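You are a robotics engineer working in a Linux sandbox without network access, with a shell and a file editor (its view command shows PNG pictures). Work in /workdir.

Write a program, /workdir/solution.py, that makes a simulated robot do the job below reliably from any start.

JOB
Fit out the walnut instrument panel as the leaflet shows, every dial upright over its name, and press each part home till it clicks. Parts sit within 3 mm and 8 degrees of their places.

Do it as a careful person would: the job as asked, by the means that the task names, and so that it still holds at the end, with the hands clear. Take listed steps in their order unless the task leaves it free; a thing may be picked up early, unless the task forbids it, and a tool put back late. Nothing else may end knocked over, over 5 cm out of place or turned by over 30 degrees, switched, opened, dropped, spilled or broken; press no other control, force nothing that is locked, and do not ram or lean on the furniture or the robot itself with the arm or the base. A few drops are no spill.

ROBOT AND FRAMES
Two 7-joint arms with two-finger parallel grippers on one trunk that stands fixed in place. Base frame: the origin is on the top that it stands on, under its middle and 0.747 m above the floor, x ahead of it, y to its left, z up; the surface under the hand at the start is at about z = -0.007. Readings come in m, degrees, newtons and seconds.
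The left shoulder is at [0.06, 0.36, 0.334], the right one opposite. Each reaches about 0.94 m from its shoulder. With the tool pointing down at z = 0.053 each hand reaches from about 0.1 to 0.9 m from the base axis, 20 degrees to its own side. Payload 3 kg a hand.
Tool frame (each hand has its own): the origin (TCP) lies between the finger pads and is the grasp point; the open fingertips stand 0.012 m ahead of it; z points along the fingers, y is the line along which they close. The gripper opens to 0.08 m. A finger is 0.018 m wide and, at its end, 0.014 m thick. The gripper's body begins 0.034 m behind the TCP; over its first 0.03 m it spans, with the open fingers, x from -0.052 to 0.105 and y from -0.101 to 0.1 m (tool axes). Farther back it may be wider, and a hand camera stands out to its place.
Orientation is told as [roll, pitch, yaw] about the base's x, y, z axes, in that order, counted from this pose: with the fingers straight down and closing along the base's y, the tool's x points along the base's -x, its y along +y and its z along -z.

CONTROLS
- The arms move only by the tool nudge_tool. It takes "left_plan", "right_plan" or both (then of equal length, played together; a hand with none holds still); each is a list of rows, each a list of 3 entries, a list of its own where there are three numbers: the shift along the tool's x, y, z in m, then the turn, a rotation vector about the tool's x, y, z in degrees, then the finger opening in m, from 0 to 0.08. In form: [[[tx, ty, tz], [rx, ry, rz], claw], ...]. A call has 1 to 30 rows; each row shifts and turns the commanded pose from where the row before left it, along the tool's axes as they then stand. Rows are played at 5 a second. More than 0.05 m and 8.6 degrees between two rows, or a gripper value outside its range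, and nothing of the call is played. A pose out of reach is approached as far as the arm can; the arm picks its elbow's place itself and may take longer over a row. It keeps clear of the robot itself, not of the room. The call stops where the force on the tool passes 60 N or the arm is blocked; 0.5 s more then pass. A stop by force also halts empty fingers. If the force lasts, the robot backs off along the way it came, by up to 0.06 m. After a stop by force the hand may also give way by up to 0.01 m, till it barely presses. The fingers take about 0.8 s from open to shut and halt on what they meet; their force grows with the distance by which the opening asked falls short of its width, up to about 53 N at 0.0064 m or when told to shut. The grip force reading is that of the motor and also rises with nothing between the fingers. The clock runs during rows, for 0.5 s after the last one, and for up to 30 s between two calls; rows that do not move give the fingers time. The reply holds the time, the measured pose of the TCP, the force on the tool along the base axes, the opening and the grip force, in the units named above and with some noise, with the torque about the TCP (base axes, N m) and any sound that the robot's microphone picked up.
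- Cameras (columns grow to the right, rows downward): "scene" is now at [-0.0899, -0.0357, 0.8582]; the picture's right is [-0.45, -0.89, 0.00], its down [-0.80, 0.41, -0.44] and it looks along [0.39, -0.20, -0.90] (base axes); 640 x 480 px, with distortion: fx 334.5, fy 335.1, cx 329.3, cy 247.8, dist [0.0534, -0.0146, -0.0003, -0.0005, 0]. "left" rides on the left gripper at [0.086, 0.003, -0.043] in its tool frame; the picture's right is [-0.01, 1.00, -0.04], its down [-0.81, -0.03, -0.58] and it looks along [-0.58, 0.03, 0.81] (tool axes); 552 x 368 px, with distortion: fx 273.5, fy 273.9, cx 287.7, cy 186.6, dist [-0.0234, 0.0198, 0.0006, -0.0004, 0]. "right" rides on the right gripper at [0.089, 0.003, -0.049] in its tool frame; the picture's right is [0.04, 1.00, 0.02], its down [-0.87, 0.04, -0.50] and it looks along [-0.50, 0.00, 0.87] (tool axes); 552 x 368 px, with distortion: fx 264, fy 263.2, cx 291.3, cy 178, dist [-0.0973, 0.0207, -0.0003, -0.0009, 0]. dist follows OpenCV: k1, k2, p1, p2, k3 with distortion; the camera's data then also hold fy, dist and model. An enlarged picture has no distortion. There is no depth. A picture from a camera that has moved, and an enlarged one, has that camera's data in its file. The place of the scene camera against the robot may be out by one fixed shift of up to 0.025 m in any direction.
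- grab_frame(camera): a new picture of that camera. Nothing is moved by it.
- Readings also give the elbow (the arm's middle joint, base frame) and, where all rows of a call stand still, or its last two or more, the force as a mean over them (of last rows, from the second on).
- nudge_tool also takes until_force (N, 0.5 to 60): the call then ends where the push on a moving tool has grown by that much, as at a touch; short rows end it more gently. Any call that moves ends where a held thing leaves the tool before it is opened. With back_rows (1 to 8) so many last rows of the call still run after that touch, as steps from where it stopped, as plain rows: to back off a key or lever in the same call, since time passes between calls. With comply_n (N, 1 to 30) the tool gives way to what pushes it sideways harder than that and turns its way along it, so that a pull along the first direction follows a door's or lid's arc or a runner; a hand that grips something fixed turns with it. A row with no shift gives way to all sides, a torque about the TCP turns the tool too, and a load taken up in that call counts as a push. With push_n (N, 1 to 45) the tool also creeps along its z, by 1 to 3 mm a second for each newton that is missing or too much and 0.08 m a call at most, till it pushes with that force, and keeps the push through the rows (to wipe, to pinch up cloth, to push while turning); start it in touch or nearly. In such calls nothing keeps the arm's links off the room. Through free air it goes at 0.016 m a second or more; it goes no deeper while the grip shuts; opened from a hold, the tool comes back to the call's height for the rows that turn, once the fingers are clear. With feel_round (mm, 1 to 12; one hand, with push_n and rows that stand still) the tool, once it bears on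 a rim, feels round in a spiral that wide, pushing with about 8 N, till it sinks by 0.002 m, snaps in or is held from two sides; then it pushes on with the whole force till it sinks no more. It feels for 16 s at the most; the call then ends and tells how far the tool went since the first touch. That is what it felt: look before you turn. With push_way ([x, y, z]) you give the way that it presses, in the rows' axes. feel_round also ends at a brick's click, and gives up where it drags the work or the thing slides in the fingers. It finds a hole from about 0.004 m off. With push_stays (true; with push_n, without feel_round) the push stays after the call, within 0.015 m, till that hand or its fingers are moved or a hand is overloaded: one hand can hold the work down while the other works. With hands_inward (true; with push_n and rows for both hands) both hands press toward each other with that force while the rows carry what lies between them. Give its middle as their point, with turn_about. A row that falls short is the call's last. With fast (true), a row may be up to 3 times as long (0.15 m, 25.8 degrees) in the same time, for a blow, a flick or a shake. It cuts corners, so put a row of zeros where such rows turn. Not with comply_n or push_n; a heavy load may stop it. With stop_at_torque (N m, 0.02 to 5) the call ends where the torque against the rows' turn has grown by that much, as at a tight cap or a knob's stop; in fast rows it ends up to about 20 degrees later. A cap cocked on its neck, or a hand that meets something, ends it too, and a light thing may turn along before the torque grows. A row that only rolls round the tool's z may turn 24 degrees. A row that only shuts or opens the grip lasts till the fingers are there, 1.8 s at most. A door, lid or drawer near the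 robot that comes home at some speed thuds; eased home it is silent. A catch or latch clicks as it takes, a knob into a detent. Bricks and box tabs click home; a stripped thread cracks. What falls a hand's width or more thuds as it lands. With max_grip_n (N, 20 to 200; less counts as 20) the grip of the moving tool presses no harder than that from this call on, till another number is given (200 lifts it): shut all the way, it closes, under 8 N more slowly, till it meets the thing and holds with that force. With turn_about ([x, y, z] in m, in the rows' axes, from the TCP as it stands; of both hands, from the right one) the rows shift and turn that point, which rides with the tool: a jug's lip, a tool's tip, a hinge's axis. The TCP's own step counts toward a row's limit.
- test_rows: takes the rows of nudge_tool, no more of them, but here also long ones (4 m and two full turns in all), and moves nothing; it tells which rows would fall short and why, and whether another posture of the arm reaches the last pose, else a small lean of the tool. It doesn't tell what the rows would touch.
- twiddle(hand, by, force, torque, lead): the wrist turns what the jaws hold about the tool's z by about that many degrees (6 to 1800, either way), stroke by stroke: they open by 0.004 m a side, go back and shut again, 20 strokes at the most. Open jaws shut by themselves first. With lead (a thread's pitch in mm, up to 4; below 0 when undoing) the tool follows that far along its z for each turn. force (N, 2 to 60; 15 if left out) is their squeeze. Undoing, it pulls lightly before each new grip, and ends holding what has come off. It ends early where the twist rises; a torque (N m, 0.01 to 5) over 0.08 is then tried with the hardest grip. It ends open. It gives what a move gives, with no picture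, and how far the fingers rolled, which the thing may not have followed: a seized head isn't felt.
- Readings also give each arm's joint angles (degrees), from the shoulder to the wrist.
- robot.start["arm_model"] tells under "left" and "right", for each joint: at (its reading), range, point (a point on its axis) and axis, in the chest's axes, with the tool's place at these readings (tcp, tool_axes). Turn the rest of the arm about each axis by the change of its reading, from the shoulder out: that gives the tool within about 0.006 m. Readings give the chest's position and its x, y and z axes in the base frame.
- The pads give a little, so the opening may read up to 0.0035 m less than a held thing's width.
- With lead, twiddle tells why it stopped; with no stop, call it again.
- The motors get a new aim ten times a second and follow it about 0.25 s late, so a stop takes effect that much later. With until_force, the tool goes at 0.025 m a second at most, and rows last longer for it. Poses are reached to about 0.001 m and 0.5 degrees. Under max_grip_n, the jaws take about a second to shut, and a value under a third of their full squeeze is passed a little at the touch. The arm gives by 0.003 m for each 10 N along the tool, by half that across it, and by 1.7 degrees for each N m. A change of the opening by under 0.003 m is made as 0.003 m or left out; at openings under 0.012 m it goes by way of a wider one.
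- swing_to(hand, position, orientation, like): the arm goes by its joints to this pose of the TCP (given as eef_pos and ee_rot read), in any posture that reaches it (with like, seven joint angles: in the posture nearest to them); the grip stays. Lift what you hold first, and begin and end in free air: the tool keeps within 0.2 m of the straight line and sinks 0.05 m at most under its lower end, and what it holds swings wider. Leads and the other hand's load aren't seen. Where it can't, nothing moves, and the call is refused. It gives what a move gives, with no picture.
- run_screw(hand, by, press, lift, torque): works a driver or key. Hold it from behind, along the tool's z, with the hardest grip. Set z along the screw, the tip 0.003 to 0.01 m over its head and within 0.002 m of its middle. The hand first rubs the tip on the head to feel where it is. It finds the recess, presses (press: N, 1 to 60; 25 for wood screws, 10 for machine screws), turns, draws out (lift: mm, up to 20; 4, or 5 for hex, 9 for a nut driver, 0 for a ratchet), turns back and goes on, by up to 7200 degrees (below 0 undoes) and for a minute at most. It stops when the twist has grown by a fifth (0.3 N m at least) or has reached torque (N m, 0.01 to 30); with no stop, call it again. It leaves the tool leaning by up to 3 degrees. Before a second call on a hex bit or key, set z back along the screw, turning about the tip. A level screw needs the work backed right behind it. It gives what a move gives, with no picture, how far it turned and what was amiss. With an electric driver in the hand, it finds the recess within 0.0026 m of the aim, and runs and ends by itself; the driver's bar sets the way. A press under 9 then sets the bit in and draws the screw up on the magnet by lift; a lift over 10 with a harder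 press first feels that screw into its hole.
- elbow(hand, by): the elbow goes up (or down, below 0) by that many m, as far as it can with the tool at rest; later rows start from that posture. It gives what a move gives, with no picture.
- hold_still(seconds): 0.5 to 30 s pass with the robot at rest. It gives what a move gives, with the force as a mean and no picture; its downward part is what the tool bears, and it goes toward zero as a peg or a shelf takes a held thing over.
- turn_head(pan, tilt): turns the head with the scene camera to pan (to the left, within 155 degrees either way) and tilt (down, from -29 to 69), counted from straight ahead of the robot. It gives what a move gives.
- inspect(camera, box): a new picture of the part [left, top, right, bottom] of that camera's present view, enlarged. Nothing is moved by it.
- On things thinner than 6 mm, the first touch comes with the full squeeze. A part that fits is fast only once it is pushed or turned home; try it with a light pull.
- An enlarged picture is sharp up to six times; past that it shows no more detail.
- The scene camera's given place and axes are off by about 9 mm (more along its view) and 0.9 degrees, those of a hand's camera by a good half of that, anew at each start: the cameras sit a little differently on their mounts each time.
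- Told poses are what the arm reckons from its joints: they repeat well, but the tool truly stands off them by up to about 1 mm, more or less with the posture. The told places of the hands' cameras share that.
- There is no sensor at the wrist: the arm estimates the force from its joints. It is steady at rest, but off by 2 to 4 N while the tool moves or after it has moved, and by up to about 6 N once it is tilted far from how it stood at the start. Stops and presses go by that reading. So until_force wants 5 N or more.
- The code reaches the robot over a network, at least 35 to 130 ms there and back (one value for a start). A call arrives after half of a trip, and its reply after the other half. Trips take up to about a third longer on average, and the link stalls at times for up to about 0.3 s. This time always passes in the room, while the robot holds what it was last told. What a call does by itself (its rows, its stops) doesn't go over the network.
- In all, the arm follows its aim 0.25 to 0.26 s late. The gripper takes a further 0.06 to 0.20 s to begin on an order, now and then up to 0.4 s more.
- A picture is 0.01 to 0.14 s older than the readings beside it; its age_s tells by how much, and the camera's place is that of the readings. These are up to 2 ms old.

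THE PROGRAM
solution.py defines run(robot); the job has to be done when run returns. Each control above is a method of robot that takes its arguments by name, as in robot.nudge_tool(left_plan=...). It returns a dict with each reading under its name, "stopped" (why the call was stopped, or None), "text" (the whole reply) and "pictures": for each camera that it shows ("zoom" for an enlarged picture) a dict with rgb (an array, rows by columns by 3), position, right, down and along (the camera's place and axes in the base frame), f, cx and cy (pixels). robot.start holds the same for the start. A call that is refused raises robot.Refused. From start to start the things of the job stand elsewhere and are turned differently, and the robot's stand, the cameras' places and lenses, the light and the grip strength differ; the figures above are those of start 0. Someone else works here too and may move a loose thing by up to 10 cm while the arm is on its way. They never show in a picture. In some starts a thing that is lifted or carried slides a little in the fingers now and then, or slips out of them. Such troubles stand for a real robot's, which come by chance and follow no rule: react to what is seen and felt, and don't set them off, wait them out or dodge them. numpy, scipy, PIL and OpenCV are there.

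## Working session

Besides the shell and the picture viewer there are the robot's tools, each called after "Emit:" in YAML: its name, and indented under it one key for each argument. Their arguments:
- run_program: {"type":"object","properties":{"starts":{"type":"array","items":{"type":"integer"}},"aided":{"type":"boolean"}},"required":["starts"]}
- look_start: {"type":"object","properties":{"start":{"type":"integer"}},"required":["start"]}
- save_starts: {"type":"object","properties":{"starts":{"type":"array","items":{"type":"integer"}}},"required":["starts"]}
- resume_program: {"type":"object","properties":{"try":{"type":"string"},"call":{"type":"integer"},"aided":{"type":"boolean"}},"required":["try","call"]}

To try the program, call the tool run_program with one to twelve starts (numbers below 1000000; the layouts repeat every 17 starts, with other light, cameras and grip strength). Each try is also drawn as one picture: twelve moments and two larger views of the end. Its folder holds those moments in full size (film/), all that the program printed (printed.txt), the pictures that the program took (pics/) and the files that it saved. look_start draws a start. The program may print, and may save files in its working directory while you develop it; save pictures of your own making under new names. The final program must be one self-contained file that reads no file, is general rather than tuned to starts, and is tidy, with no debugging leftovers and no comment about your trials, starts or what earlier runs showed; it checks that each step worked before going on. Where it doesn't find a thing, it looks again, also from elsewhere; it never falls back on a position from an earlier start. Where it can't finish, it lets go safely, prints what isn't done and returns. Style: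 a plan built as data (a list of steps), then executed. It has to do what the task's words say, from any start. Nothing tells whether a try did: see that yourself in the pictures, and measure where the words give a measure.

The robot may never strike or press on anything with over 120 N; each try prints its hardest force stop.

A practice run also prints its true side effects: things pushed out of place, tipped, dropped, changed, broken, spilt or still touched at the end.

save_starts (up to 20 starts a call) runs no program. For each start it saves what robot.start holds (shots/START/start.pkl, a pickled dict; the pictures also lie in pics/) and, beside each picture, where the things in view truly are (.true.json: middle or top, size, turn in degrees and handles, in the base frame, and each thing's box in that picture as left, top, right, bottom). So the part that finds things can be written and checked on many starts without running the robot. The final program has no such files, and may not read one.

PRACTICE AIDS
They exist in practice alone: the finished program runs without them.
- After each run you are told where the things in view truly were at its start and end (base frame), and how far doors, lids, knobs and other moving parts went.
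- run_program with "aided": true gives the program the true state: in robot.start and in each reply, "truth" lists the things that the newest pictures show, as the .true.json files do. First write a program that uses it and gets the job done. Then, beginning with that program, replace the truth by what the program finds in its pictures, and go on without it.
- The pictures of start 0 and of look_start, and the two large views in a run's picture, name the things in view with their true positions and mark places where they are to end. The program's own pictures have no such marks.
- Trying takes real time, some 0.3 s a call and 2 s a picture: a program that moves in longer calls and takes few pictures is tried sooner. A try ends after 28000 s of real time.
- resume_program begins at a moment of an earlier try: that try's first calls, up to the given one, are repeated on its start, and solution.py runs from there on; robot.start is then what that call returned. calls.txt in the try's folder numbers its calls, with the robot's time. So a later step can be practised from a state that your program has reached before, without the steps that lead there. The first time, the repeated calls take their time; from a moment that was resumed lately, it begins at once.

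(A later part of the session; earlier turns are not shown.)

Emit:
look_start:
  start: 2

```text
time: 0.0
left_eef_pos: [0.4465, 0.3233, 0.3123]
left_ee_rot: [0.0, 0.0, 0.0]
left_contact_force: [0.0, 0.0, 0.0]
left_wrist_torque: [0.0, 0.0, 0.0]
left_grip_width: 0.0801
left_grip_force: 0.0
left_joint angles: [0.9, -26.9, 4.3, 148.9, 2.3, 58.0, 3.5]
left_elbow: [-0.01, 0.3551, 0.653]
right_eef_pos: [0.5364, -0.1485, 0.3607]
right_ee_rot: [0.0, 0.0, 0.1]
right_contact_force: [0.0, 0.0, 0.0]
right_wrist_torque: [0.0, 0.0, 0.0]
right_grip_width: 0.0801
right_grip_force: 0.1
right_joint angles: [17.9, -5.8, 5.8, 121.0, 0.6, 64.8, 23.4]
right_elbow: [0.1049, -0.3368, 0.6569]
chest position: [-0.0001, -0.0003, 0.3341]
chest axes: [[1.0, 0.0, 0.0], [0.0, 1.0, 0.0], [0.0, 0.0, 1.0]]
pictures: runs/002_start2/pics/000_scene.png, runs/002_start2/pics/000_right.png, runs/002_start2/pics/000_left.png
```

View /workdir/runs/002_start2/pics/000_scene.png

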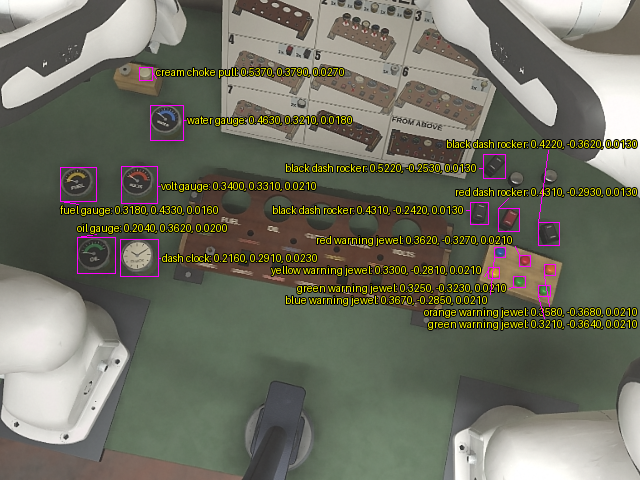

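```bash
cd /workdir; python3 -c "
import pickle,json,numpy as np
for i in range(17):
    T=json.load(open(f'shots/{i}/pics/000_scene.true.json'))['things']
    g=[t for t in T if 'gauge' in t['name'] or 'clock' in t['name']]
    j=[t for t in T if 'jewel' in t['name']]
    r=[t for t in T if 'rocker' in t['name']]
    c=T[0]
    f=lambda L:(np.min([t['centre'][:2] for t in L],0).tolist(),np.max([t['centre'][:2] for t in L],0).tolist())
    print(i,g[0]['size'][0],g[0]['foot_top_z'][0],'choke',c['centre'][:2],'g',f(g),'j',f(j),'r',f(r),[t['yaw'] for t in g],[t['yaw'] for t in r], set(t['tilt'] for t in T))
"
```

```text
0 0.063 -0.007 choke [0.475, 0.138] g ([0.204, 0.035], [0.593, 0.177]) j ([0.126, -0.656], [0.216, -0.552]) r ([0.308, -0.675], [0.532, -0.488]) [-110.0, -87.0, -97.0, -79.0, -81.0] [-66.0, 102.0, 67.0, -149.0] {0}
1 0.055 -0.007 choke [0.162, 0.102] g ([0.198, 0.11], [0.487, 0.222]) j ([0.23, -0.608], [0.285, -0.516]) r ([0.392, -0.603], [0.466, -0.34]) [-106.0, -90.0, -79.0] [-51.0, -72.0, -59.0, -99.0] {0}
2 0.054 -0.003 choke [0.537, 0.379] g ([0.204, 0.291], [0.463, 0.433]) j ([0.321, -0.368], [0.367, -0.281]) r ([0.422, -0.362], [0.522, -0.242]) [-60.0, -64.0, -72.0, -100.0, -87.0] [-91.0, -107.0, -61.0, -118.0] {0}
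3 0.057 -0.004 choke [0.496, 0.195] g ([0.341, 0.04], [0.518, 0.195]) j ([0.202, -0.671], [0.291, -0.581]) r ([0.36, -0.636], [0.541, -0.487]) [-101.0, -99.0, -85.0, -66.0] [-113.0, 97.0, -83.0, 77.0] {0}
4 0.063 -0.001 choke [0.442, 0.53] g ([0.273, 0.385], [0.534, 0.571]) j ([0.193, -0.293], [0.239, -0.194]) r ([0.314, -0.323], [0.432, -0.164]) [-130.0, -91.0, -89.0, -86.0] [64.0, 71.0, -136.0, -96.0] {0}
5 0.057 -0.001 choke [0.209, 0.26] g ([0.143, 0.147], [0.465, 0.279]) j ([0.234, -0.565], [0.324, -0.474]) r ([0.369, -0.568], [0.559, -0.429]) [-78.0, -143.0, -97.0, -120.0, -58.0] [-79.0, -115.0, -107.0, -86.0] {0}
6 0.057 -0.006 choke [0.479, 0.482] g ([0.194, 0.467], [0.618, 0.591]) j ([0.167, -0.196], [0.222, -0.101]) r ([0.317, -0.228], [0.49, -0.134]) [-59.0, -131.0, -82.0, -109.0, -57.0] [-84.0, -97.0, -77.0, -131.0] {0}
7 0.059 -0.007 choke [0.278, 0.401] g ([0.196, 0.289], [0.582, 0.419]) j ([0.342, -0.39], [0.384, -0.298]) r ([0.44, -0.428], [0.506, -0.24]) [-58.0, -120.0, -86.0, -97.0, -49.0] [91.0, 100.0, -48.0, -78.0] {0}
8 0.063 -0.009 choke [0.493, 0.042] g ([0.18, 0.106], [0.481, 0.258]) j ([0.265, -0.598], [0.313, -0.499]) r ([0.436, -0.571], [0.561, -0.456]) [-97.0, -100.0, -62.0] [-76.0, -98.0, -113.0, -141.0] {0}
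9 0.062 -0.003 choke [0.647, 0.461] g ([0.24, 0.461], [0.537, 0.56]) j ([0.224, -0.215], [0.279, -0.115]) r ([0.373, -0.253], [0.464, -0.038]) [-71.0, -124.0, -74.0, -82.0, -75.0] [-68.0, -96.0, -119.0] {0}
10 0.055 -0.008 choke [0.572, 0.07] g ([0.192, 0.078], [0.465, 0.155]) j ([0.167, -0.573], [0.226, -0.481]) r ([0.352, -0.614], [0.435, -0.462]) [-123.0, -101.0, -50.0] [-110.0, -48.0, -85.0, -98.0] {0}
11 0.056 -0.003 choke [0.611, -0.031] g ([0.205, 0.003], [0.467, 0.126]) j ([0.169, -0.717], [0.252, -0.609]) r ([0.338, -0.698], [0.48, -0.57]) [-49.0, -85.0, -76.0, -112.0, -52.0] [-109.0, -102.0, -109.0, -78.0] {0, 2, 3}
12 0.062 -0.004 choke [0.392, 0.41] g ([0.257, 0.304], [0.498, 0.406]) j ([0.24, -0.41], [0.284, -0.313]) r ([0.343, -0.403], [0.568, -0.245]) [-111.0, -90.0, -106.0, -65.0] [-65.0, -70.0, -73.0, -90.0] {0}
13 0.06 -0.01 choke [0.357, 0.117] g ([0.197, 0.098], [0.534, 0.265]) j ([0.268, -0.629], [0.343, -0.527]) r ([0.389, -0.574], [0.542, -0.455]) [-62.0, -110.0, -94.0, -90.0, -74.0] [-71.0, -124.0, -88.0, -111.0] {0, 4}
14 0.058 -0.002 choke [0.308, 0.144] g ([0.355, 0.103], [0.551, 0.237]) j ([0.212, -0.567], [0.275, -0.47]) r ([0.389, -0.537], [0.643, -0.428]) [-25.0, -82.0, -116.0, -66.0] [85.0, 114.0, -41.0, -58.0] {0}
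15 0.062 -0.005 choke [0.44, 0.15] g ([0.242, 0.14], [0.474, 0.288]) j ([0.241, -0.599], [0.314, -0.493]) r ([0.377, -0.579], [0.478, -0.459]) [-31.0, -98.0, -105.0, -115.0, -61.0] [117.0, 70.0, -79.0, -93.0] {0}
16 0.06 -0.001 choke [0.514, 0.173] g ([0.252, 0.014], [0.476, 0.194]) j ([0.177, -0.618], [0.243, -0.515]) r ([0.299, -0.652], [0.452, -0.42]) [-83.0, -105.0, -83.0, -91.0, -75.0] [-78.0, -79.0, -91.0, -110.0] {0}
```

```bash
cd /workdir; mkdir -p dev; cat > dev/base.py <<'EOF'
import numpy as np, cv2, pickle, json
from scipy.spatial.transform import Rotation as Rot
R0=np.diag([-1.,1,-1])
def rot(rpy): return Rot.from_euler('xyz',rpy,degrees=True).as_matrix()@R0
class Bot:
    def __init__(s,robot):
        s.r=robot; s.last=robot.start; s.claw={'left':0.08,'right':0.08}; s.n=0
    def pose(s,h): return np.array(s.last[h+'_eef_pos']),rot(s.last[h+'_ee_rot'])
    def rows(s,h,p,R,step=0.04,ang=7.5,claw=None):
        p0,Ra=s.pose(h); rv=Rot.from_matrix(Ra.T@R).as_rotvec()
        n=int(max(1,np.ceil(np.linalg.norm(p-p0)/step),np.ceil(np.degrees(np.linalg.norm(rv))/ang)))
        if claw is not None: s.claw[h]=claw
        out=[]
        for i in range(n):
            Ri=Ra@Rot.from_rotvec(rv*i/n).as_matrix()
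            out.append([(Ri.T@(p-p0)/n).tolist(),np.degrees(rv/n).tolist(),s.claw[h]])
        return out
    def move(s,h,p,rpy=(0,0,0),step=0.04,claw=None,**kw):
        rows=s.rows(h,np.array(p,float),rot(rpy),step,claw=claw)
        for i in range(0,len(rows),30):
            s.last=s.r.nudge_tool(**{h+'_plan':rows[i:i+30]},**kw)
            if s.last['stopped']: print('stopped',s.last['stopped']); break
        return s.last
    def save(s,name,pic):
        pickle.dump(pic,open(name+'.pkl','wb')); cv2.imwrite(name+'.png',pic['rgb'][...,::-1])
    def zoom(s,cam,box,name):
        r=s.r.inspect(camera=cam,box=box); s.save(name,r['pictures']['zoom']); return r
    def grab(s,cam,name):
        r=s.r.grab_frame(camera=cam); s.save(name,r['pictures'][cam]); return r
EOF
cat dev/base.py > solution.py; cat >> solution.py <<'EOF'
def run(robot):
    import time
    b=Bot(robot)
    print(robot.start.get('truth'))
    t=time.time()
    r=b.move('left',[0.35,0.45,0.3],(0,20,0))
    print(time.time()-t, r['text'], list(r), list(r['pictures']))
    r=b.move('right',[0.40,0.0,0.36],(0,-15,0))
    t=time.time()
    r=b.grab('right','leaf')
    print(time.time()-t,r['text'],list(r))
    t=time.time()
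    r=b.zoom('right',[100,50,460,290],'leafz')
    print(time.time()-t,r['text'],list(r),{k:(v if k!='rgb' else v.shape) for k,v in r['pictures']['zoom'].items()})
    for i in range(3):
        for j in range(3):
            b.zoom('right',[100+i*120,50+j*80,220+i*120,130+j*80],f'leaf{i}{j}')
    r=b.move('right',[0.33,0.0,0.3],(0,25,0))
    b.grab('right','panel')
    r=b.zoom('right',[90,60,290,260],'panel0')
    print({k:(v if k!='rgb' else v.shape) for k,v in r['pictures']['zoom'].items()})
    r=b.zoom('right',[270,60,470,260],'panel1')
    r=b.zoom('right',[0,0,552,368],'panel2')
    print({k:(v if k!='rgb' else v.shape) for k,v in r['pictures']['zoom'].items()})
    r=b.zoom('right',[50,100,500,250],'panel3')
    print({k:(v if k!='rgb' else v.shape) for k,v in r['pictures']['zoom'].items()})
    print(r.get('truth'))
    b.grab('left','gauges')
    r=b.move('right',[0.44,-0.31,0.2],(0,20,0))
    r=b.grab('right','small')
    print(r.get('truth'))
EOF
```

```text
(no output)
```

Emit:
run_program:
  starts: [2]
  aided: true

```text
start 2: the program ran to its end; ended at 10 s after 22 calls; force stops 0; side effects: none; picture: runs/003_start2/film.png
truly, at the start (base frame, m): cream choke pull middle [0.537, 0.379, 0.027], turned 19.0 degrees; fuel gauge middle [0.318, 0.433, 0.016], turned -60.0 degrees; oil gauge middle [0.204, 0.362, 0.02], turned -64.0 degrees; dash clock middle [0.216, 0.291, 0.023], turned -72.0 degrees; water gauge middle [0.463, 0.321, 0.018], turned -100.0 degrees; volt gauge middle [0.34, 0.331, 0.021], turned -87.0 degrees; green warning jewel middle [0.325, -0.323, 0.021], turned -152.0 degrees; red warning jewel middle [0.362, -0.327, 0.021], turned 54.0 degrees; blue warning jewel middle [0.367, -0.285,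 0.021], turned 19.0 degrees; yellow warning jewel middle [0.33, -0.281, 0.021], turned -29.0 degrees; orange warning jewel middle [0.358, -0.368, 0.021], turned -35.0 degrees; green warning jewel middle [0.321, -0.364, 0.021], turned -143.0 degrees; black dash rocker middle [0.431, -0.242, 0.013], turned -91.0 degrees; red dash rocker middle [0.431, -0.293, 0.013], turned -107.0 degrees; black dash rocker middle [0.422, -0.362, 0.013], turned -61.0 degrees; black dash rocker middle [0.522, -0.253, 0.013], turned -118.0 degrees
truly, at the end (base frame, m): cream choke pull middle [0.537, 0.379, 0.027], turned 19.0 degrees; fuel gauge middle [0.318, 0.433, 0.016], turned -60.0 degrees; oil gauge middle [0.204, 0.362, 0.02], turned -64.0 degrees; dash clock middle [0.216, 0.291, 0.023], turned -72.0 degrees; water gauge middle [0.463, 0.321, 0.018], turned -100.0 degrees; volt gauge middle [0.34, 0.331, 0.021], turned -87.0 degrees; green warning jewel middle [0.325, -0.323, 0.021], turned -152.0 degrees; red warning jewel middle [0.362, -0.327, 0.021], turned 54.0 degrees; blue warning jewel middle [0.367, -0.285, 0.021], turned 19.0 degrees; yellow warning jewel middle [0.33, -0.281, 0.021], turned -29.0 degrees; orange warning jewel middle [0.358, -0.368, 0.021], turned -35.0 degrees; green warning jewel middle [0.321, -0.364, 0.021], turned -143.0 degrees; black dash rocker middle [0.431, -0.242, 0.013], turned -91.0 degrees; red dash rocker middle [0.431, -0.293, 0.013], turned -107.0 degrees; black dash rocker middle [0.422, -0.362, 0.013], turned -61.0 degrees; black dash rocker middle [0.522, -0.253, 0.013], turned -118.0 degrees
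2, -0.253, 0.013], 'size': [0.021, 0.032, 0.031], 'yaw': -118.0, 'tilt': 0, 'foot_top_z': [-0.003, 0.028]}]
[{'name': 'cream choke pull', 'centre': [0.537, 0.379, 0.027], 'size': [0.021, 0.021, 0.045], 'yaw': 19.0, 'tilt': 0, 'foot_top_z': [0.005, 0.049]}, {'name': 'fuel gauge', 'centre': [0.318, 0.433, 0.016], 'size': [0.054, 0.054, 0.037], 'yaw': -60.0, 'tilt': 0, 'foot_top_z': [-0.003, 0.035]}, {'name': 'oil gauge', 'centre': [0.204, 0.362, 0.02], 'size': [0.054, 0.054, 0.045], 'yaw': -64.0, 'tilt': 0, 'foot_top_z': [-0.003, 0.042]}, {'name': 'dash clock', 'centre': [0.216, 0.291, 0.023], 'size': [0.054, 0.054, 0.052], 'yaw': -72.0, 'tilt': 0, 'foot_top_z': [-0.003, 0.049]}, {'name': 'water gauge', 'centre': [0.463, 0.321, 0.018], 'size': [0.054, 0.054, 0.041], 'yaw': -100.0, 'tilt': 0, 'foot_top_z': [-0.003, 0.038]}, {'name': 'volt gauge', 'centre': [0.34, 0.331, 0.021], 'size': [0.054, 0.054, 0.048], 'yaw': -87.0, 'tilt': 0, 'foot_top_z': [-0.003, 0.046]}, {'name': 'green warning jewel', 'centre': [0.325, -0.323, 0.021], 'size': [0.017, 0.017, 0.032], 'yaw': -152.0, 'tilt': 0, 'foot_top_z': [0.005, 0.036]}, {'name': 'red warning jewel', 'centre': [0.362, -0.327, 0.021], 'size': [0.017, 0.017, 0.032], 'yaw': 54.0, 'tilt': 0, 'foot_top_z': [0.005, 0.036]}, {'name': 'blue warning jewel', 'centre': [0.367, -0.285, 0.021], 'size': [0.017, 0.017, 0.032], 'yaw': 19.0, 'tilt': 0, 'foot_top_z': [0.005, 0.036]}, {'name': 'yellow warning jewel', 'centre': [0.33, -0.281, 0.021], 'size': [0.017, 0.017, 0.032], 'yaw': -29.0, 'tilt': 0, 'foot_top_z': [0.005, 0.036]}, {'name': 'orange warning jewel', 'centre': [0.358, -0.368, 0.021], 'size': [0.017, 0.017, 0.032], 'yaw': -35.0, 'tilt': 0, 'foot_top_z': [0.005, 0.036]}, {'name': 'green warning jewel', 'centre': [0.321, -0.364, 0.021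], 'size': [0.017, 0.017, 0.032], 'yaw': -143.0, 'tilt': 0, 'foot_top_z': [0.005, 0.036]}, {'name': 'black dash rocker', 'centre': [0.431, -0.242, 0.013], 'size': [0.021, 0.032, 0.031], 'yaw': -91.0, 'tilt': 0, 'foot_top_z': [-0.003, 0.028]}, {'name': 'red dash rocker', 'centre': [0.431, -0.293, 0.013], 'size': [0.021, 0.032, 0.031], 'yaw': -107.0, 'tilt': 0, 'foot_top_z': [-0.003, 0.028]}, {'name': 'black dash rocker', 'centre': [0.422, -0.362, 0.013], 'size': [0.021, 0.032, 0.031], 'yaw': -61.0, 'tilt': 0, 'foot_top_z': [-0.003, 0.028]}, {'name': 'black dash rocker', 'centre': [0.522, -0.253, 0.013], 'size': [0.021, 0.032, 0.031], 'yaw': -118.0, 'tilt': 0, 'foot_top_z': [-0.003, 0.028]}]
```

```bash
cd /workdir; ls runs/003_start2 runs/003_start2/*/; cut -c1-700 runs/003_start2/printed.txt | grep -v "^\[{"; cat runs/003_start2/calls.txt | cut -c1-200 | head -8
```

```text
runs/003_start2:
calls.txt
film
film.png
gauges.pkl
gauges.png
leaf.pkl
leaf.png
leaf00.pkl
leaf00.png
leaf01.pkl
leaf01.png
leaf02.pkl
leaf02.png
leaf10.pkl
leaf10.png
leaf11.pkl
leaf11.png
leaf12.pkl
leaf12.png
leaf20.pkl
leaf20.png
leaf21.pkl
leaf21.png
leaf22.pkl
leaf22.png
leafz.pkl
leafz.png
panel.pkl
panel.png
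panel0.pkl
panel0.png
panel1.pkl
panel1.png
panel2.pkl
panel2.png
panel3.pkl
panel3.png
pics
printed.txt
small.pkl
small.png
solution.py

runs/003_start2/film/:
00_0s.png
01_0s.png
02_0s.png
03_7s.png
04_7s.png
05_7s.png
06_7s.png
07_7s.png
08_7s.png
09_10s.png
10_10s.png
11_10s.png

runs/003_start2/pics/:
000_left.json
000_left.png
000_right.json
000_right.png
000_scene.json
000_scene.png
003_right.json
003_right.png
004_zoom.json
004_zoom.png
005_zoom.json
005_zoom.png
006_zoom.json
006_zoom.png
007_zoom.json
007_zoom.png
008_zoom.json
008_zoom.png
009_zoom.json
009_zoom.png
010_zoom.json
010_zoom.png
011_zoom.json
011_zoom.png
012_zoom.json
012_zoom.png
013_zoom.json
013_zoom.png
016_right.json
016_right.png
017_zoom.json
017_zoom.png
018_zoom.json
018_zoom.png
019_zoom.json
019_zoom.png
020_zoom.json
020_zoom.png
021_left.json
021_left.png
023_right.json
023_right.png
0.7508609294891357 time: 1.4
left_eef_pos: [0.35, 0.4497, 0.3005]
left_ee_rot: [-0.1, 19.7, 0.3]
left_contact_force: [-0.9, -2.7, -0.7]
left_wrist_torque: [0.33, -0.09, -0.02]
left_grip_width: 0.0801
left_grip_force: 0.0
left_joint angles: [-7.8, -29.8, -6.1, 150.2, -7.2, 78.9, -9.7]
left_elbow: [-0.0261, 0.3569, 0.6489]
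right_eef_pos: [0.5364, -0.1484, 0.3607]
right_ee_rot: [0.0, 0.0, 0.1]
right_contact_force: [-0.3, 0.3, 0.3]
right_wrist_torque: [0.01, -0.03, -0.01]
right_grip_width: 0.0801
right_grip_force: 0.1
right_joint angles: [17.9, -5.8, 5.8, 121.0, 0.7, 64.8, 23.4]
right_elbow: [0.1049, -0.3368, 0.6569]
left joints allow a turn about the tool's z of: [260.0, -190.0]
chest position: [-0.0001, -0.0003, 0.3341]
chest axes: [[1.0, 0.0001, 0.0], [-0.0001, 1.0, 0.0], [0.0, 0.0, 1.0]] ['stopped', 'text', 'time', 'left_eef_pos', 'left_ee_rot', 'left_contact_force', 'left_wrist_torque', 'left_grip_width', 'left_grip_force', 'left_joint angles', 'left_elbow', 'right_eef_pos', 'right_ee_rot', 'right_contact_force', 'right_wrist_torque', 'right_grip_width', 'right_grip_force', 'right_joint angles', 'right_elbow', "left joints allow a turn about the tool's z of", 'chest position', 'chest axes', 'truth', 'pictures'] []
0.5687048435211182 taken ['stopped', 'text', 'taken', 'truth', 'pictures']
0.38017892837524414 1.47 times; it has an f, cx and cy of its own ['stopped', 'text', '1.47 times; it has an f, cx and cy of its own', 'truth', 'pictures'] {'position': array([ 0.3061, -0.0023,  0.3833]), 'right': array([-0.0302,  0.9974,  0.0658]), 'down': array([ 0.681 , -0.0276,  0.7318]), 'along': array([ 0.7316,  0.0669, -0.6784]), 'f': 379.3, 'cx': 261.6, 'cy': 212.8, 'age_s': 0.036, 'rgb': (372, 552, 3)}
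{'position': array([ 0.2731, -0.0033,  0.3793]), 'right': array([0.015 , 0.9975, 0.0693]), 'down': array([ 0.9925, -0.0233,  0.1202]), 'along': array([ 0.1216,  0.067 , -0.9903]), 'f': 462.8, 'cx': 428.4, 'cy': 237.1, 'age_s': 0.025, 'rgb': (372, 552, 3)}
{'position': array([ 0.2731, -0.0032,  0.3793]), 'right': array([0.015 , 0.9975, 0.0692]), 'down': array([ 0.9924, -0.0233,  0.1205]), 'along': array([ 0.1218,  0.0669, -0.9903]), 'f': 241.7, 'cx': 270.0, 'cy': 188.9, 'age_s': 0.029, 'rgb': (372, 552, 3)}
{'position': array([ 0.2731, -0.0032,  0.3793]), 'right': array([0.015 , 0.9975, 0.0691]), 'down': array([ 0.9924, -0.0233,  0.1206]), 'along': array([ 0.122 ,  0.0668, -0.9902]), 'f': 302.0, 'cx': 270.4, 'cy': 201.0, 'age_s': 0.026, 'rgb': (372, 552, 3)}
1 1.4 s nudge_tool
2 3.2 s nudge_tool
3 3.3 s grab_frame
4 3.5 s inspect
5 3.6 s inspect
6 3.8 s inspect
7 4.0 s inspect
8 4.1 s inspect
```

```bash
cd /workdir; cat > dev/mont.py <<'EOF'
import sys,cv2,numpy as np
# usage: mont.py out cols [r] files
out,cols=sys.argv[1],int(sys.argv[2]); fs=sys.argv[3:]; r=False; sc=1
if fs[0]=='r': r=True; fs=fs[1:]
if fs[0].startswith('s='): sc=float(fs[0][2:]); fs=fs[1:]
ims=[cv2.imread(f) for f in fs]
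if r: ims=[i[::-1,::-1] for i in ims]
if sc!=1: ims=[cv2.resize(i,None,fx=sc,fy=sc,interpolation=cv2.INTER_AREA if sc<1 else cv2.INTER_CUBIC) for i in ims]
H=max(i.shape[0] for i in ims); W=max(i.shape[1] for i in ims)
rows=-(-len(ims)//cols); M=np.zeros((H*rows,W*cols,3),np.uint8)
for k,i in enumerate(ims): M[k//cols*H:k//cols*H+i.shape[0],k%cols*W:k%cols*W+i.shape[1]]=i
cv2.imwrite(out,M)
EOF
cd runs/003_start2; python3 ../../dev/mont.py ../../v/a.png 3 r leaf22.png leaf12.png leaf02.png leaf21.png leaf11.png leaf01.png leaf20.png leaf10.png leaf00.png;  python3 ../../dev/mont.py ../../v/b.png 3 r leaf.png panel1.png panel0.png panel.png gauges.png small.png
```

```text
(no output)
```

View /workdir/v/a.png

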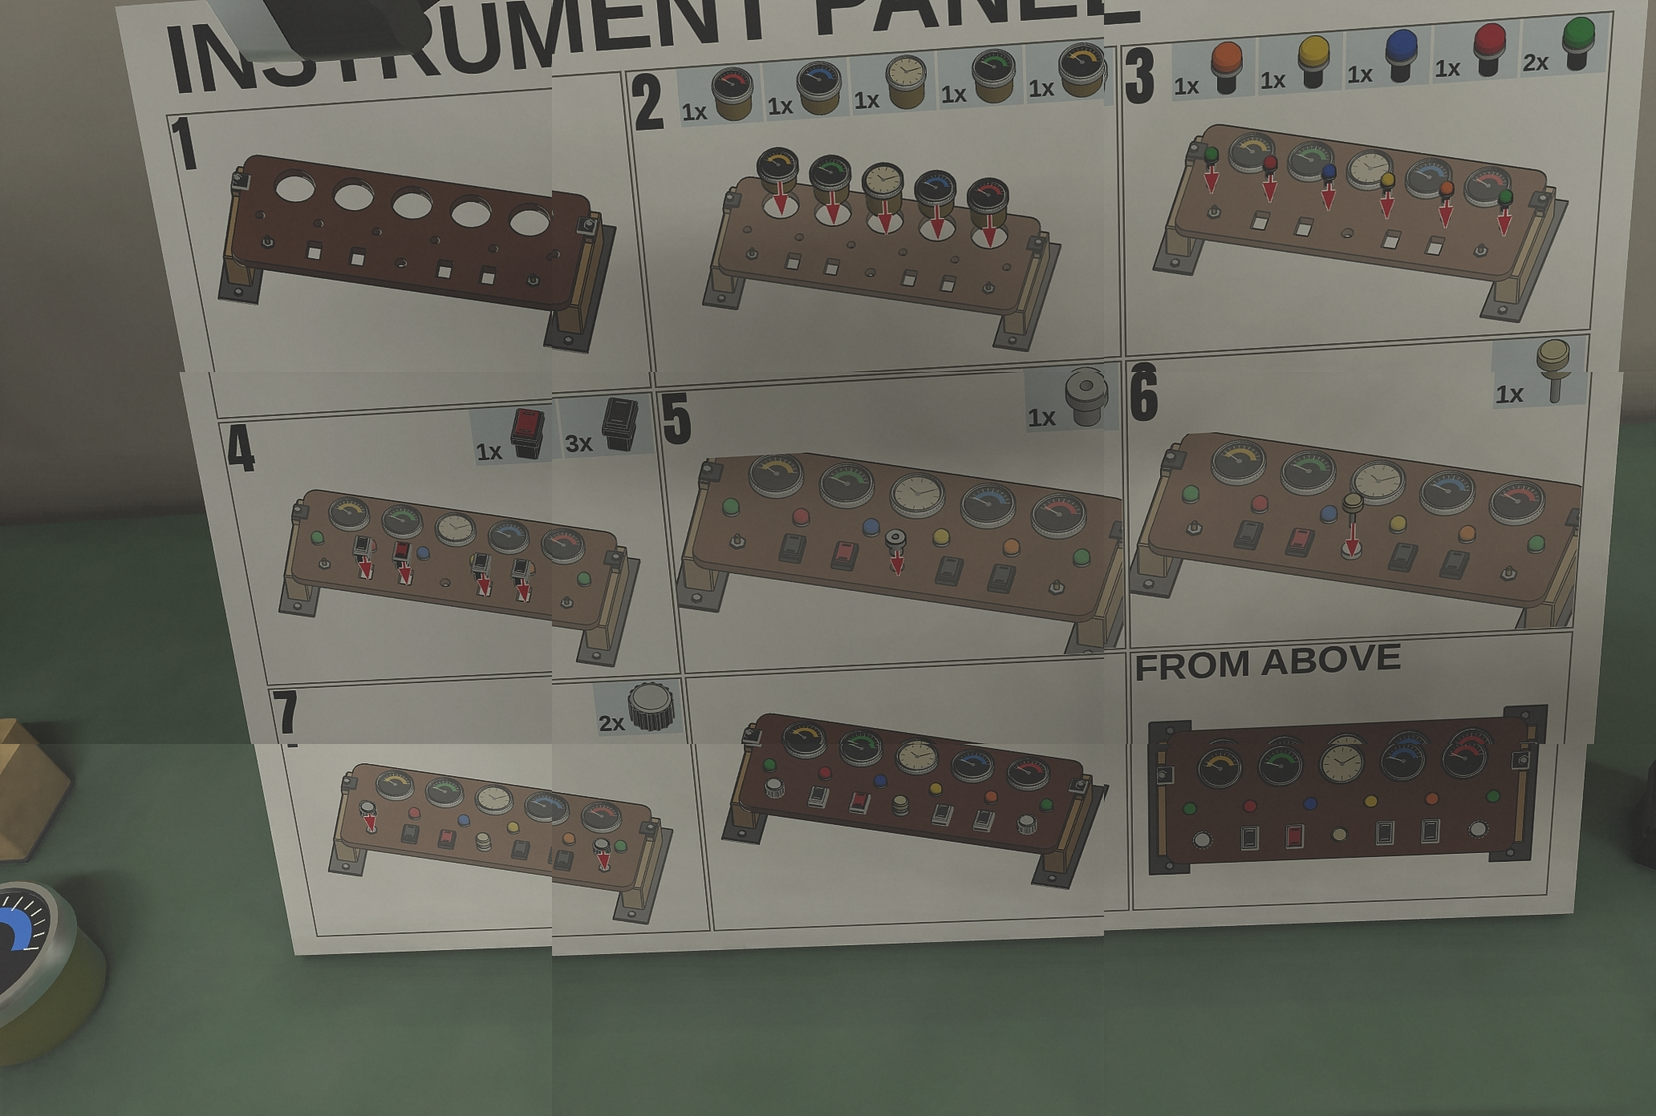

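View /workdir/v/b.png

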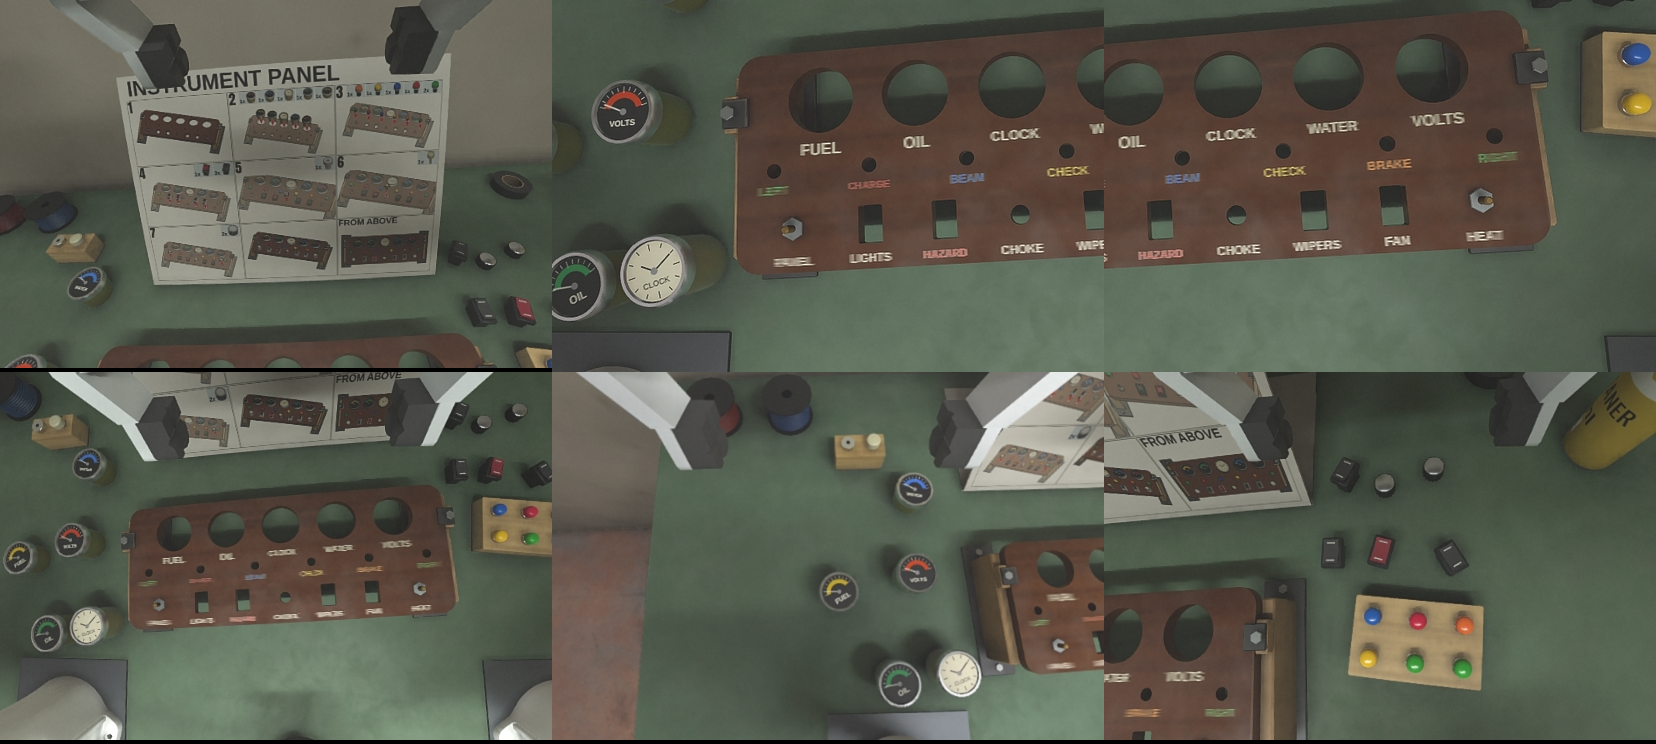

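```bash
cd /workdir; cat >> dev/base.py <<'EOF'
def project(pic,P):
    d=np.atleast_2d(P)-pic['position']; x=d@pic['right']/(d@pic['along']); y=d@pic['down']/(d@pic['along'])
    if 'dist' in pic:
        k1,k2,p1,p2,k3=pic['dist']; r2=x*x+y*y; g=1+k1*r2+k2*r2*r2
        x,y=x*g+2*p1*x*y+p2*(r2+2*x*x),y*g+p1*(r2+2*y*y)+2*p2*x*y
    return np.c_[pic['f']*x+pic['cx'],pic.get('fy',pic['f'])*y+pic['cy']]
def zoom_at(b,cam,pic,P,size,name):
    u,v=project(pic,np.array(P))[0]; h=max(31,size/2*pic['f']/((np.array(P)-pic['position'])@pic['along']))
    try: return b.zoom(cam,[max(0,u-1.5*h),max(0,v-h),min(552,u+1.5*h),min(368,v+h)],name)
    except Exception as e: print(name,e)
EOF
cat dev/base.py > solution.py; cat >> solution.py <<'EOF'
def run(robot):
    b=Bot(robot)
    r=b.move('right',[0.46,-0.29,0.11],(0,0,0))
    p=b.grab('right','a')['pictures']['right']
    zoom_at(b,'right',p,[0.431,-0.293,0.015],0.05,'z1')
    zoom_at(b,'right',p,[0.50,-0.295,0.01],0.04,'z2')
    r=b.move('right',[0.36,-0.3,0.09],(0,-20,0))
    p=b.grab('right','b')['pictures']['right']
    zoom_at(b,'right',p,[0.431,-0.293,0.015],0.05,'z3')
    zoom_at(b,'right',p,[0.50,-0.295,0.01],0.04,'z4')
    zoom_at(b,'right',p,[0.367,-0.285,0.025],0.04,'z5')
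    zoom_at(b,'right',p,[0.422,-0.362,0.015],0.05,'z6')
    r=b.move('right',[0.36,-0.3,0.15],(0,0,0))
    r=b.move('right',[0.30,-0.145,0.11],(0,15,0))
    p=b.grab('right','c')['pictures']['right']
    zoom_at(b,'right',p,[0.283,-0.148,0.06],0.06,'z7')
    r=b.move('right',[0.27,-0.145,0.12],(0,-25,0))
    p=b.grab('right','d')['pictures']['right']
    zoom_at(b,'right',p,[0.283,-0.148,0.06],0.06,'z8')
    r=b.move('left',[0.46,0.36,0.12],(0,-25,0))
    p=b.grab('left','e')['pictures']['left']
    zoom_at(b,'left',p,[0.537,0.39,0.03],0.07,'z9')
    zoom_at(b,'left',p,[0.463,0.321,0.02],0.08,'za')
    r=b.move('left',[0.36,0.36,0.12],(0,-35,0))
    p=b.grab('left','f')['pictures']['left']
    zoom_at(b,'left',p,[0.537,0.39,0.03],0.07,'zb')
    zoom_at(b,'left',p,[0.463,0.321,0.02],0.08,'zc')
EOF
```

```text
(no output)
```

Emit:
run_program:
  starts: [2]
  aided: true

```text
start 2: the program ran to its end; ended at 16 s after 25 calls; force stops 0; side effects: none; picture: runs/004_start2/film.png
truly, at the start (base frame, m): cream choke pull middle [0.537, 0.379, 0.027], turned 19.0 degrees; fuel gauge middle [0.318, 0.433, 0.016], turned -60.0 degrees; oil gauge middle [0.204, 0.362, 0.02], turned -64.0 degrees; dash clock middle [0.216, 0.291, 0.023], turned -72.0 degrees; water gauge middle [0.463, 0.321, 0.018], turned -100.0 degrees; volt gauge middle [0.34, 0.331, 0.021], turned -87.0 degrees; green warning jewel middle [0.325, -0.323, 0.021], turned -152.0 degrees; red warning jewel middle [0.362, -0.327, 0.021], turned 54.0 degrees; blue warning jewel middle [0.367, -0.285, 0.021], turned 19.0 degrees; yellow warning jewel middle [0.33, -0.281, 0.021], turned -29.0 degrees; orange warning jewel middle [0.358, -0.368, 0.021], turned -35.0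 degrees; green warning jewel middle [0.321, -0.364, 0.021], turned -143.0 degrees; black dash rocker middle [0.431, -0.242, 0.013], turned -91.0 degrees; red dash rocker middle [0.431, -0.293, 0.013], turned -107.0 degrees; black dash rocker middle [0.422, -0.362, 0.013], turned -61.0 degrees; black dash rocker middle [0.522, -0.253, 0.013], turned -118.0 degrees
truly, at the end (base frame, m): cream choke pull middle [0.537, 0.379, 0.027], turned 19.0 degrees; oil gauge middle [0.204, 0.362, 0.02], turned -64.0 degrees; dash clock middle [0.216, 0.291, 0.023], turned -72.0 degrees; water gauge middle [0.463, 0.321, 0.018], turned -100.0 degrees; green warning jewel middle [0.325, -0.323, 0.021], turned -152.0 degrees; red warning jewel middle [0.362, -0.327, 0.021], turned 54.0 degrees; blue warning jewel middle [0.367, -0.285, 0.021], turned 19.0 degrees; yellow warning jewel middle [0.33, -0.281, 0.021], turned -29.0 degrees; orange warning jewel middle [0.358, -0.368, 0.021], turned -35.0 degrees; green warning jewel middle [0.321, -0.364, 0.021], turned -143.0 degrees; black dash rocker middle [0.431, -0.242, 0.013], turned -91.0 degrees; red dash rocker middle [0.431, -0.293, 0.013], turned -107.0 degrees; black dash rocker middle [0.422, -0.362, 0.013], turned -61.0 degrees; black dash rocker middle [0.522, -0.253, 0.013], turned -118.0 degrees; chrome choke ferrule middle [0.536, 0.416, 0.03], turned -115.0 degrees; fluted dash knob middle [0.511, -0.296, 0.006], turned -107.0 degrees
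```

```bash
cd /workdir; cd $(ls -d runs/* | tail -1); python3 ../../dev/mont.py ../../v/a.png 3 r z?.png;  python3 ../../dev/mont.py ../../v/b.png 3 r ?.png
```

```text
(no output)
```

View /workdir/v/a.png

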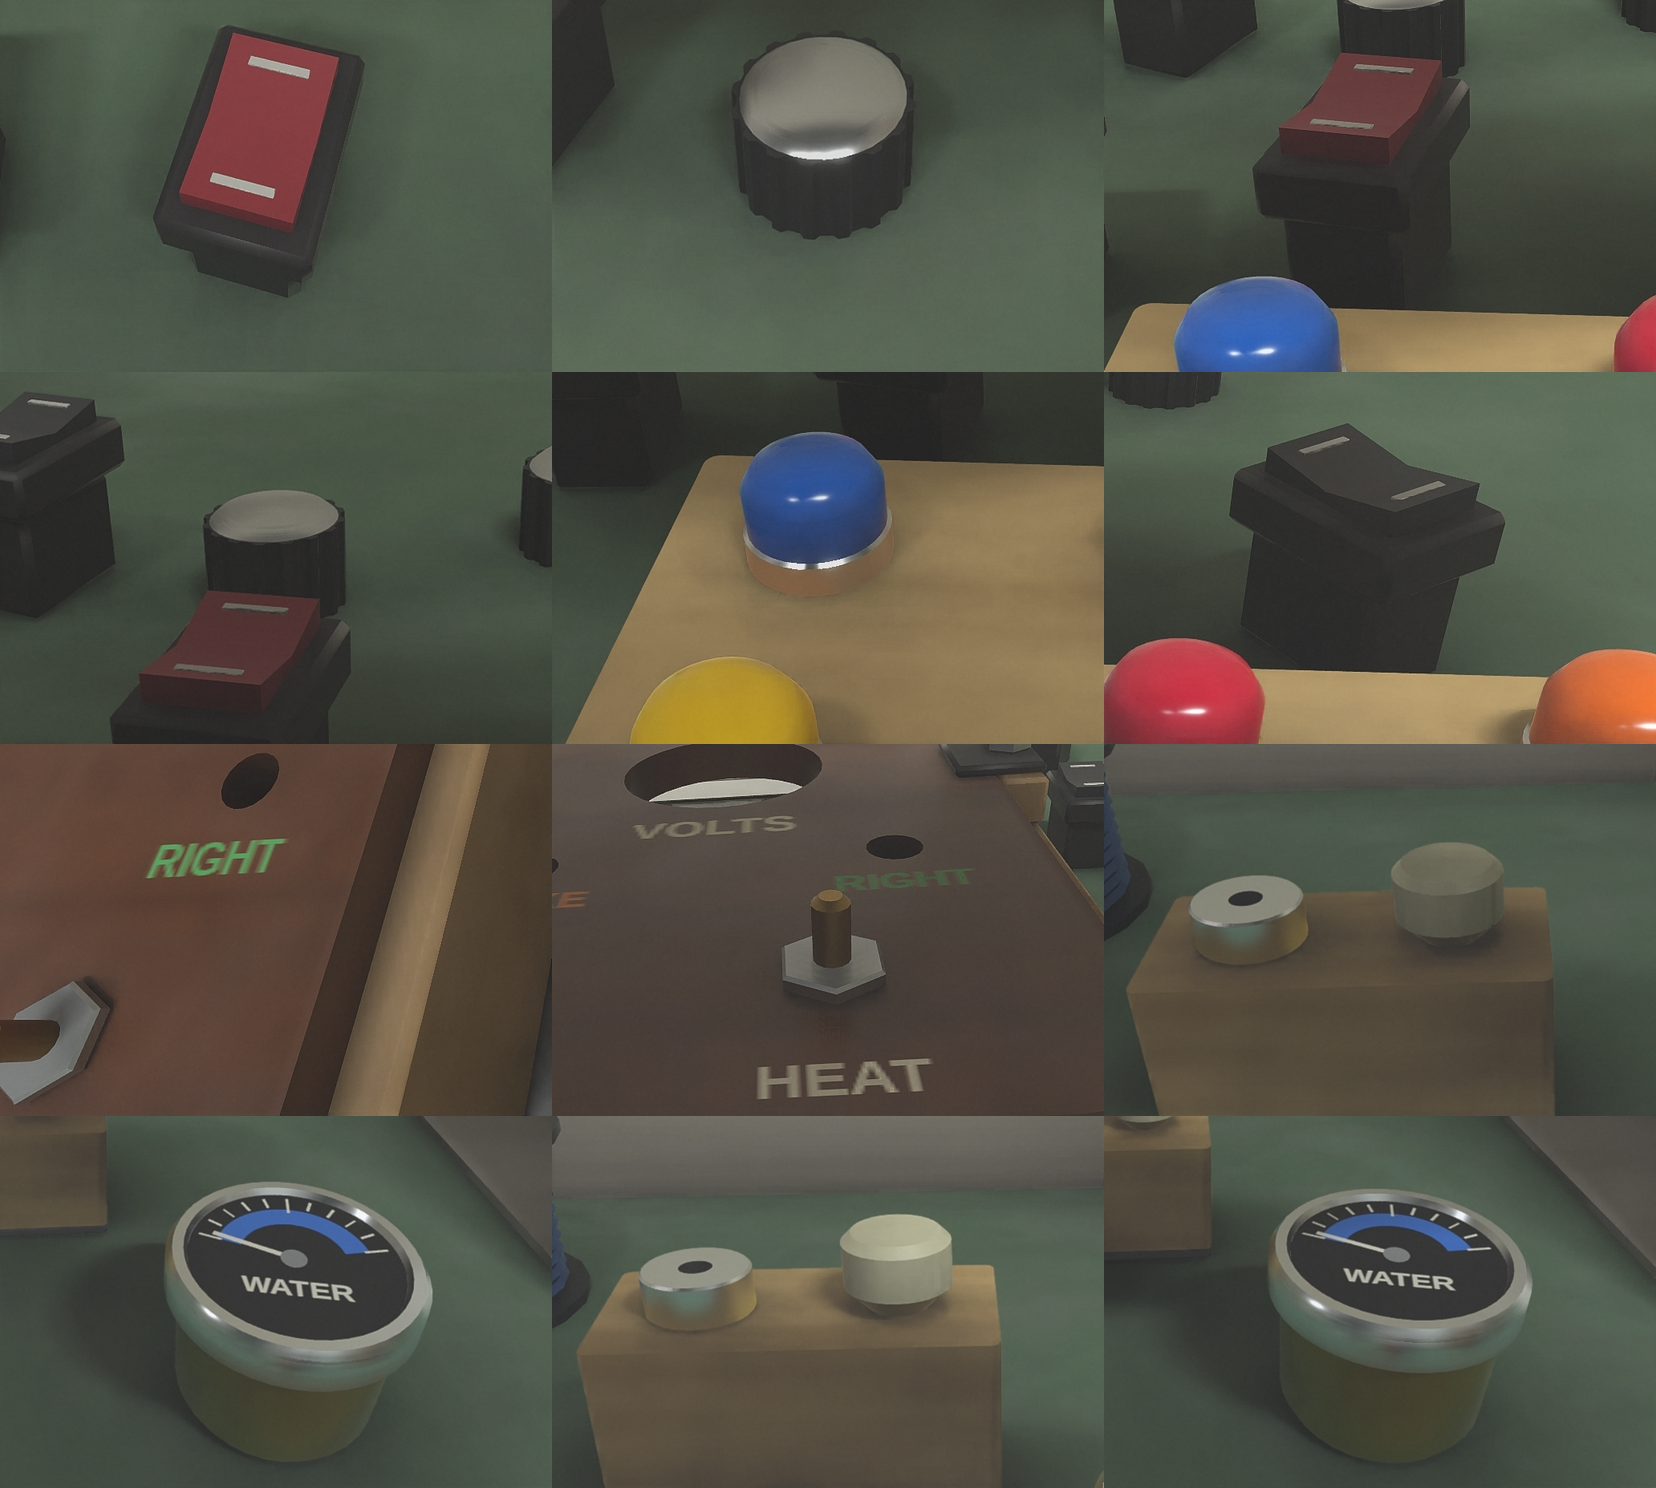

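Emit:
save_starts:
  starts: [17,18,19,20,21,22,23,24,25,26,27,28,29,30,31,32,33,34,35,36]

```text
shots/17: start.pkl, pics/000_scene.true.json, pics/000_right.true.json, pics/000_left.true.json
shots/18: start.pkl, pics/000_scene.true.json, pics/000_right.true.json, pics/000_left.true.json
shots/19: start.pkl, pics/000_scene.true.json, pics/000_right.true.json, pics/000_left.true.json
shots/20: start.pkl, pics/000_scene.true.json, pics/000_right.true.json, pics/000_left.true.json
shots/21: start.pkl, pics/000_scene.true.json, pics/000_right.true.json, pics/000_left.true.json
shots/22: start.pkl, pics/000_scene.true.json, pics/000_right.true.json, pics/000_left.true.json
shots/23: start.pkl, pics/000_scene.true.json, pics/000_right.true.json, pics/000_left.true.json
shots/24: start.pkl, pics/000_scene.true.json, pics/000_right.true.json, pics/000_left.true.json
shots/25: start.pkl, pics/000_scene.true.json, pics/000_right.true.json, pics/000_left.true.json
shots/26: start.pkl, pics/000_scene.true.json, pics/000_right.true.json, pics/000_left.true.json
shots/27: start.pkl, pics/000_scene.true.json, pics/000_right.true.json, pics/000_left.true.json
shots/28: start.pkl, pics/000_scene.true.json, pics/000_right.true.json, pics/000_left.true.json
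shots/29: start.pkl, pics/000_scene.true.json, pics/000_right.true.json, pics/000_left.true.json
shots/30: start.pkl, pics/000_scene.true.json, pics/000_right.true.json, pics/000_left.true.json
shots/31: start.pkl, pics/000_scene.true.json, pics/000_right.true.json, pics/000_left.true.json
shots/32: start.pkl, pics/000_scene.true.json, pics/000_right.true.json, pics/000_left.true.json
shots/33: start.pkl, pics/000_scene.true.json, pics/000_right.true.json, pics/000_left.true.json
shots/34: start.pkl, pics/000_scene.true.json, pics/000_right.true.json, pics/000_left.true.json
shots/35: start.pkl, pics/000_scene.true.json, pics/000_right.true.json, pics/000_left.true.json
shots/36: start.pkl, pics/000_scene.true.json, pics/000_right.true.json, pics/000_left.true.json
```

Emit:
save_starts:
  starts: [37,38,39,40,41,42,43,44,45,46,47,48,49,50,51,52,53,54,55,67]

```text
shots/37: start.pkl, pics/000_scene.true.json, pics/000_right.true.json, pics/000_left.true.json
shots/38: start.pkl, pics/000_scene.true.json, pics/000_right.true.json, pics/000_left.true.json
shots/39: start.pkl, pics/000_scene.true.json, pics/000_right.true.json, pics/000_left.true.json
shots/40: start.pkl, pics/000_scene.true.json, pics/000_right.true.json, pics/000_left.true.json
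shots/41: start.pkl, pics/000_scene.true.json, pics/000_right.true.json, pics/000_left.true.json
shots/42: start.pkl, pics/000_scene.true.json, pics/000_right.true.json, pics/000_left.true.json
shots/43: start.pkl, pics/000_scene.true.json, pics/000_right.true.json, pics/000_left.true.json
shots/44: start.pkl, pics/000_scene.true.json, pics/000_right.true.json, pics/000_left.true.json
shots/45: start.pkl, pics/000_scene.true.json, pics/000_right.true.json, pics/000_left.true.json
shots/46: start.pkl, pics/000_scene.true.json, pics/000_right.true.json, pics/000_left.true.json
shots/47: start.pkl, pics/000_scene.true.json, pics/000_right.true.json, pics/000_left.true.json
shots/48: start.pkl, pics/000_scene.true.json, pics/000_right.true.json, pics/000_left.true.json
shots/49: start.pkl, pics/000_scene.true.json, pics/000_right.true.json, pics/000_left.true.json
shots/50: start.pkl, pics/000_scene.true.json, pics/000_right.true.json, pics/000_left.true.json
shots/51: start.pkl, pics/000_scene.true.json, pics/000_right.true.json, pics/000_left.true.json
shots/52: start.pkl, pics/000_scene.true.json, pics/000_right.true.json, pics/000_left.true.json
shots/53: start.pkl, pics/000_scene.true.json, pics/000_right.true.json, pics/000_left.true.json
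shots/54: start.pkl, pics/000_scene.true.json, pics/000_right.true.json, pics/000_left.true.json
shots/55: start.pkl, pics/000_scene.true.json, pics/000_right.true.json, pics/000_left.true.json
shots/67: start.pkl, pics/000_scene.true.json, pics/000_right.true.json, pics/000_left.true.json
```

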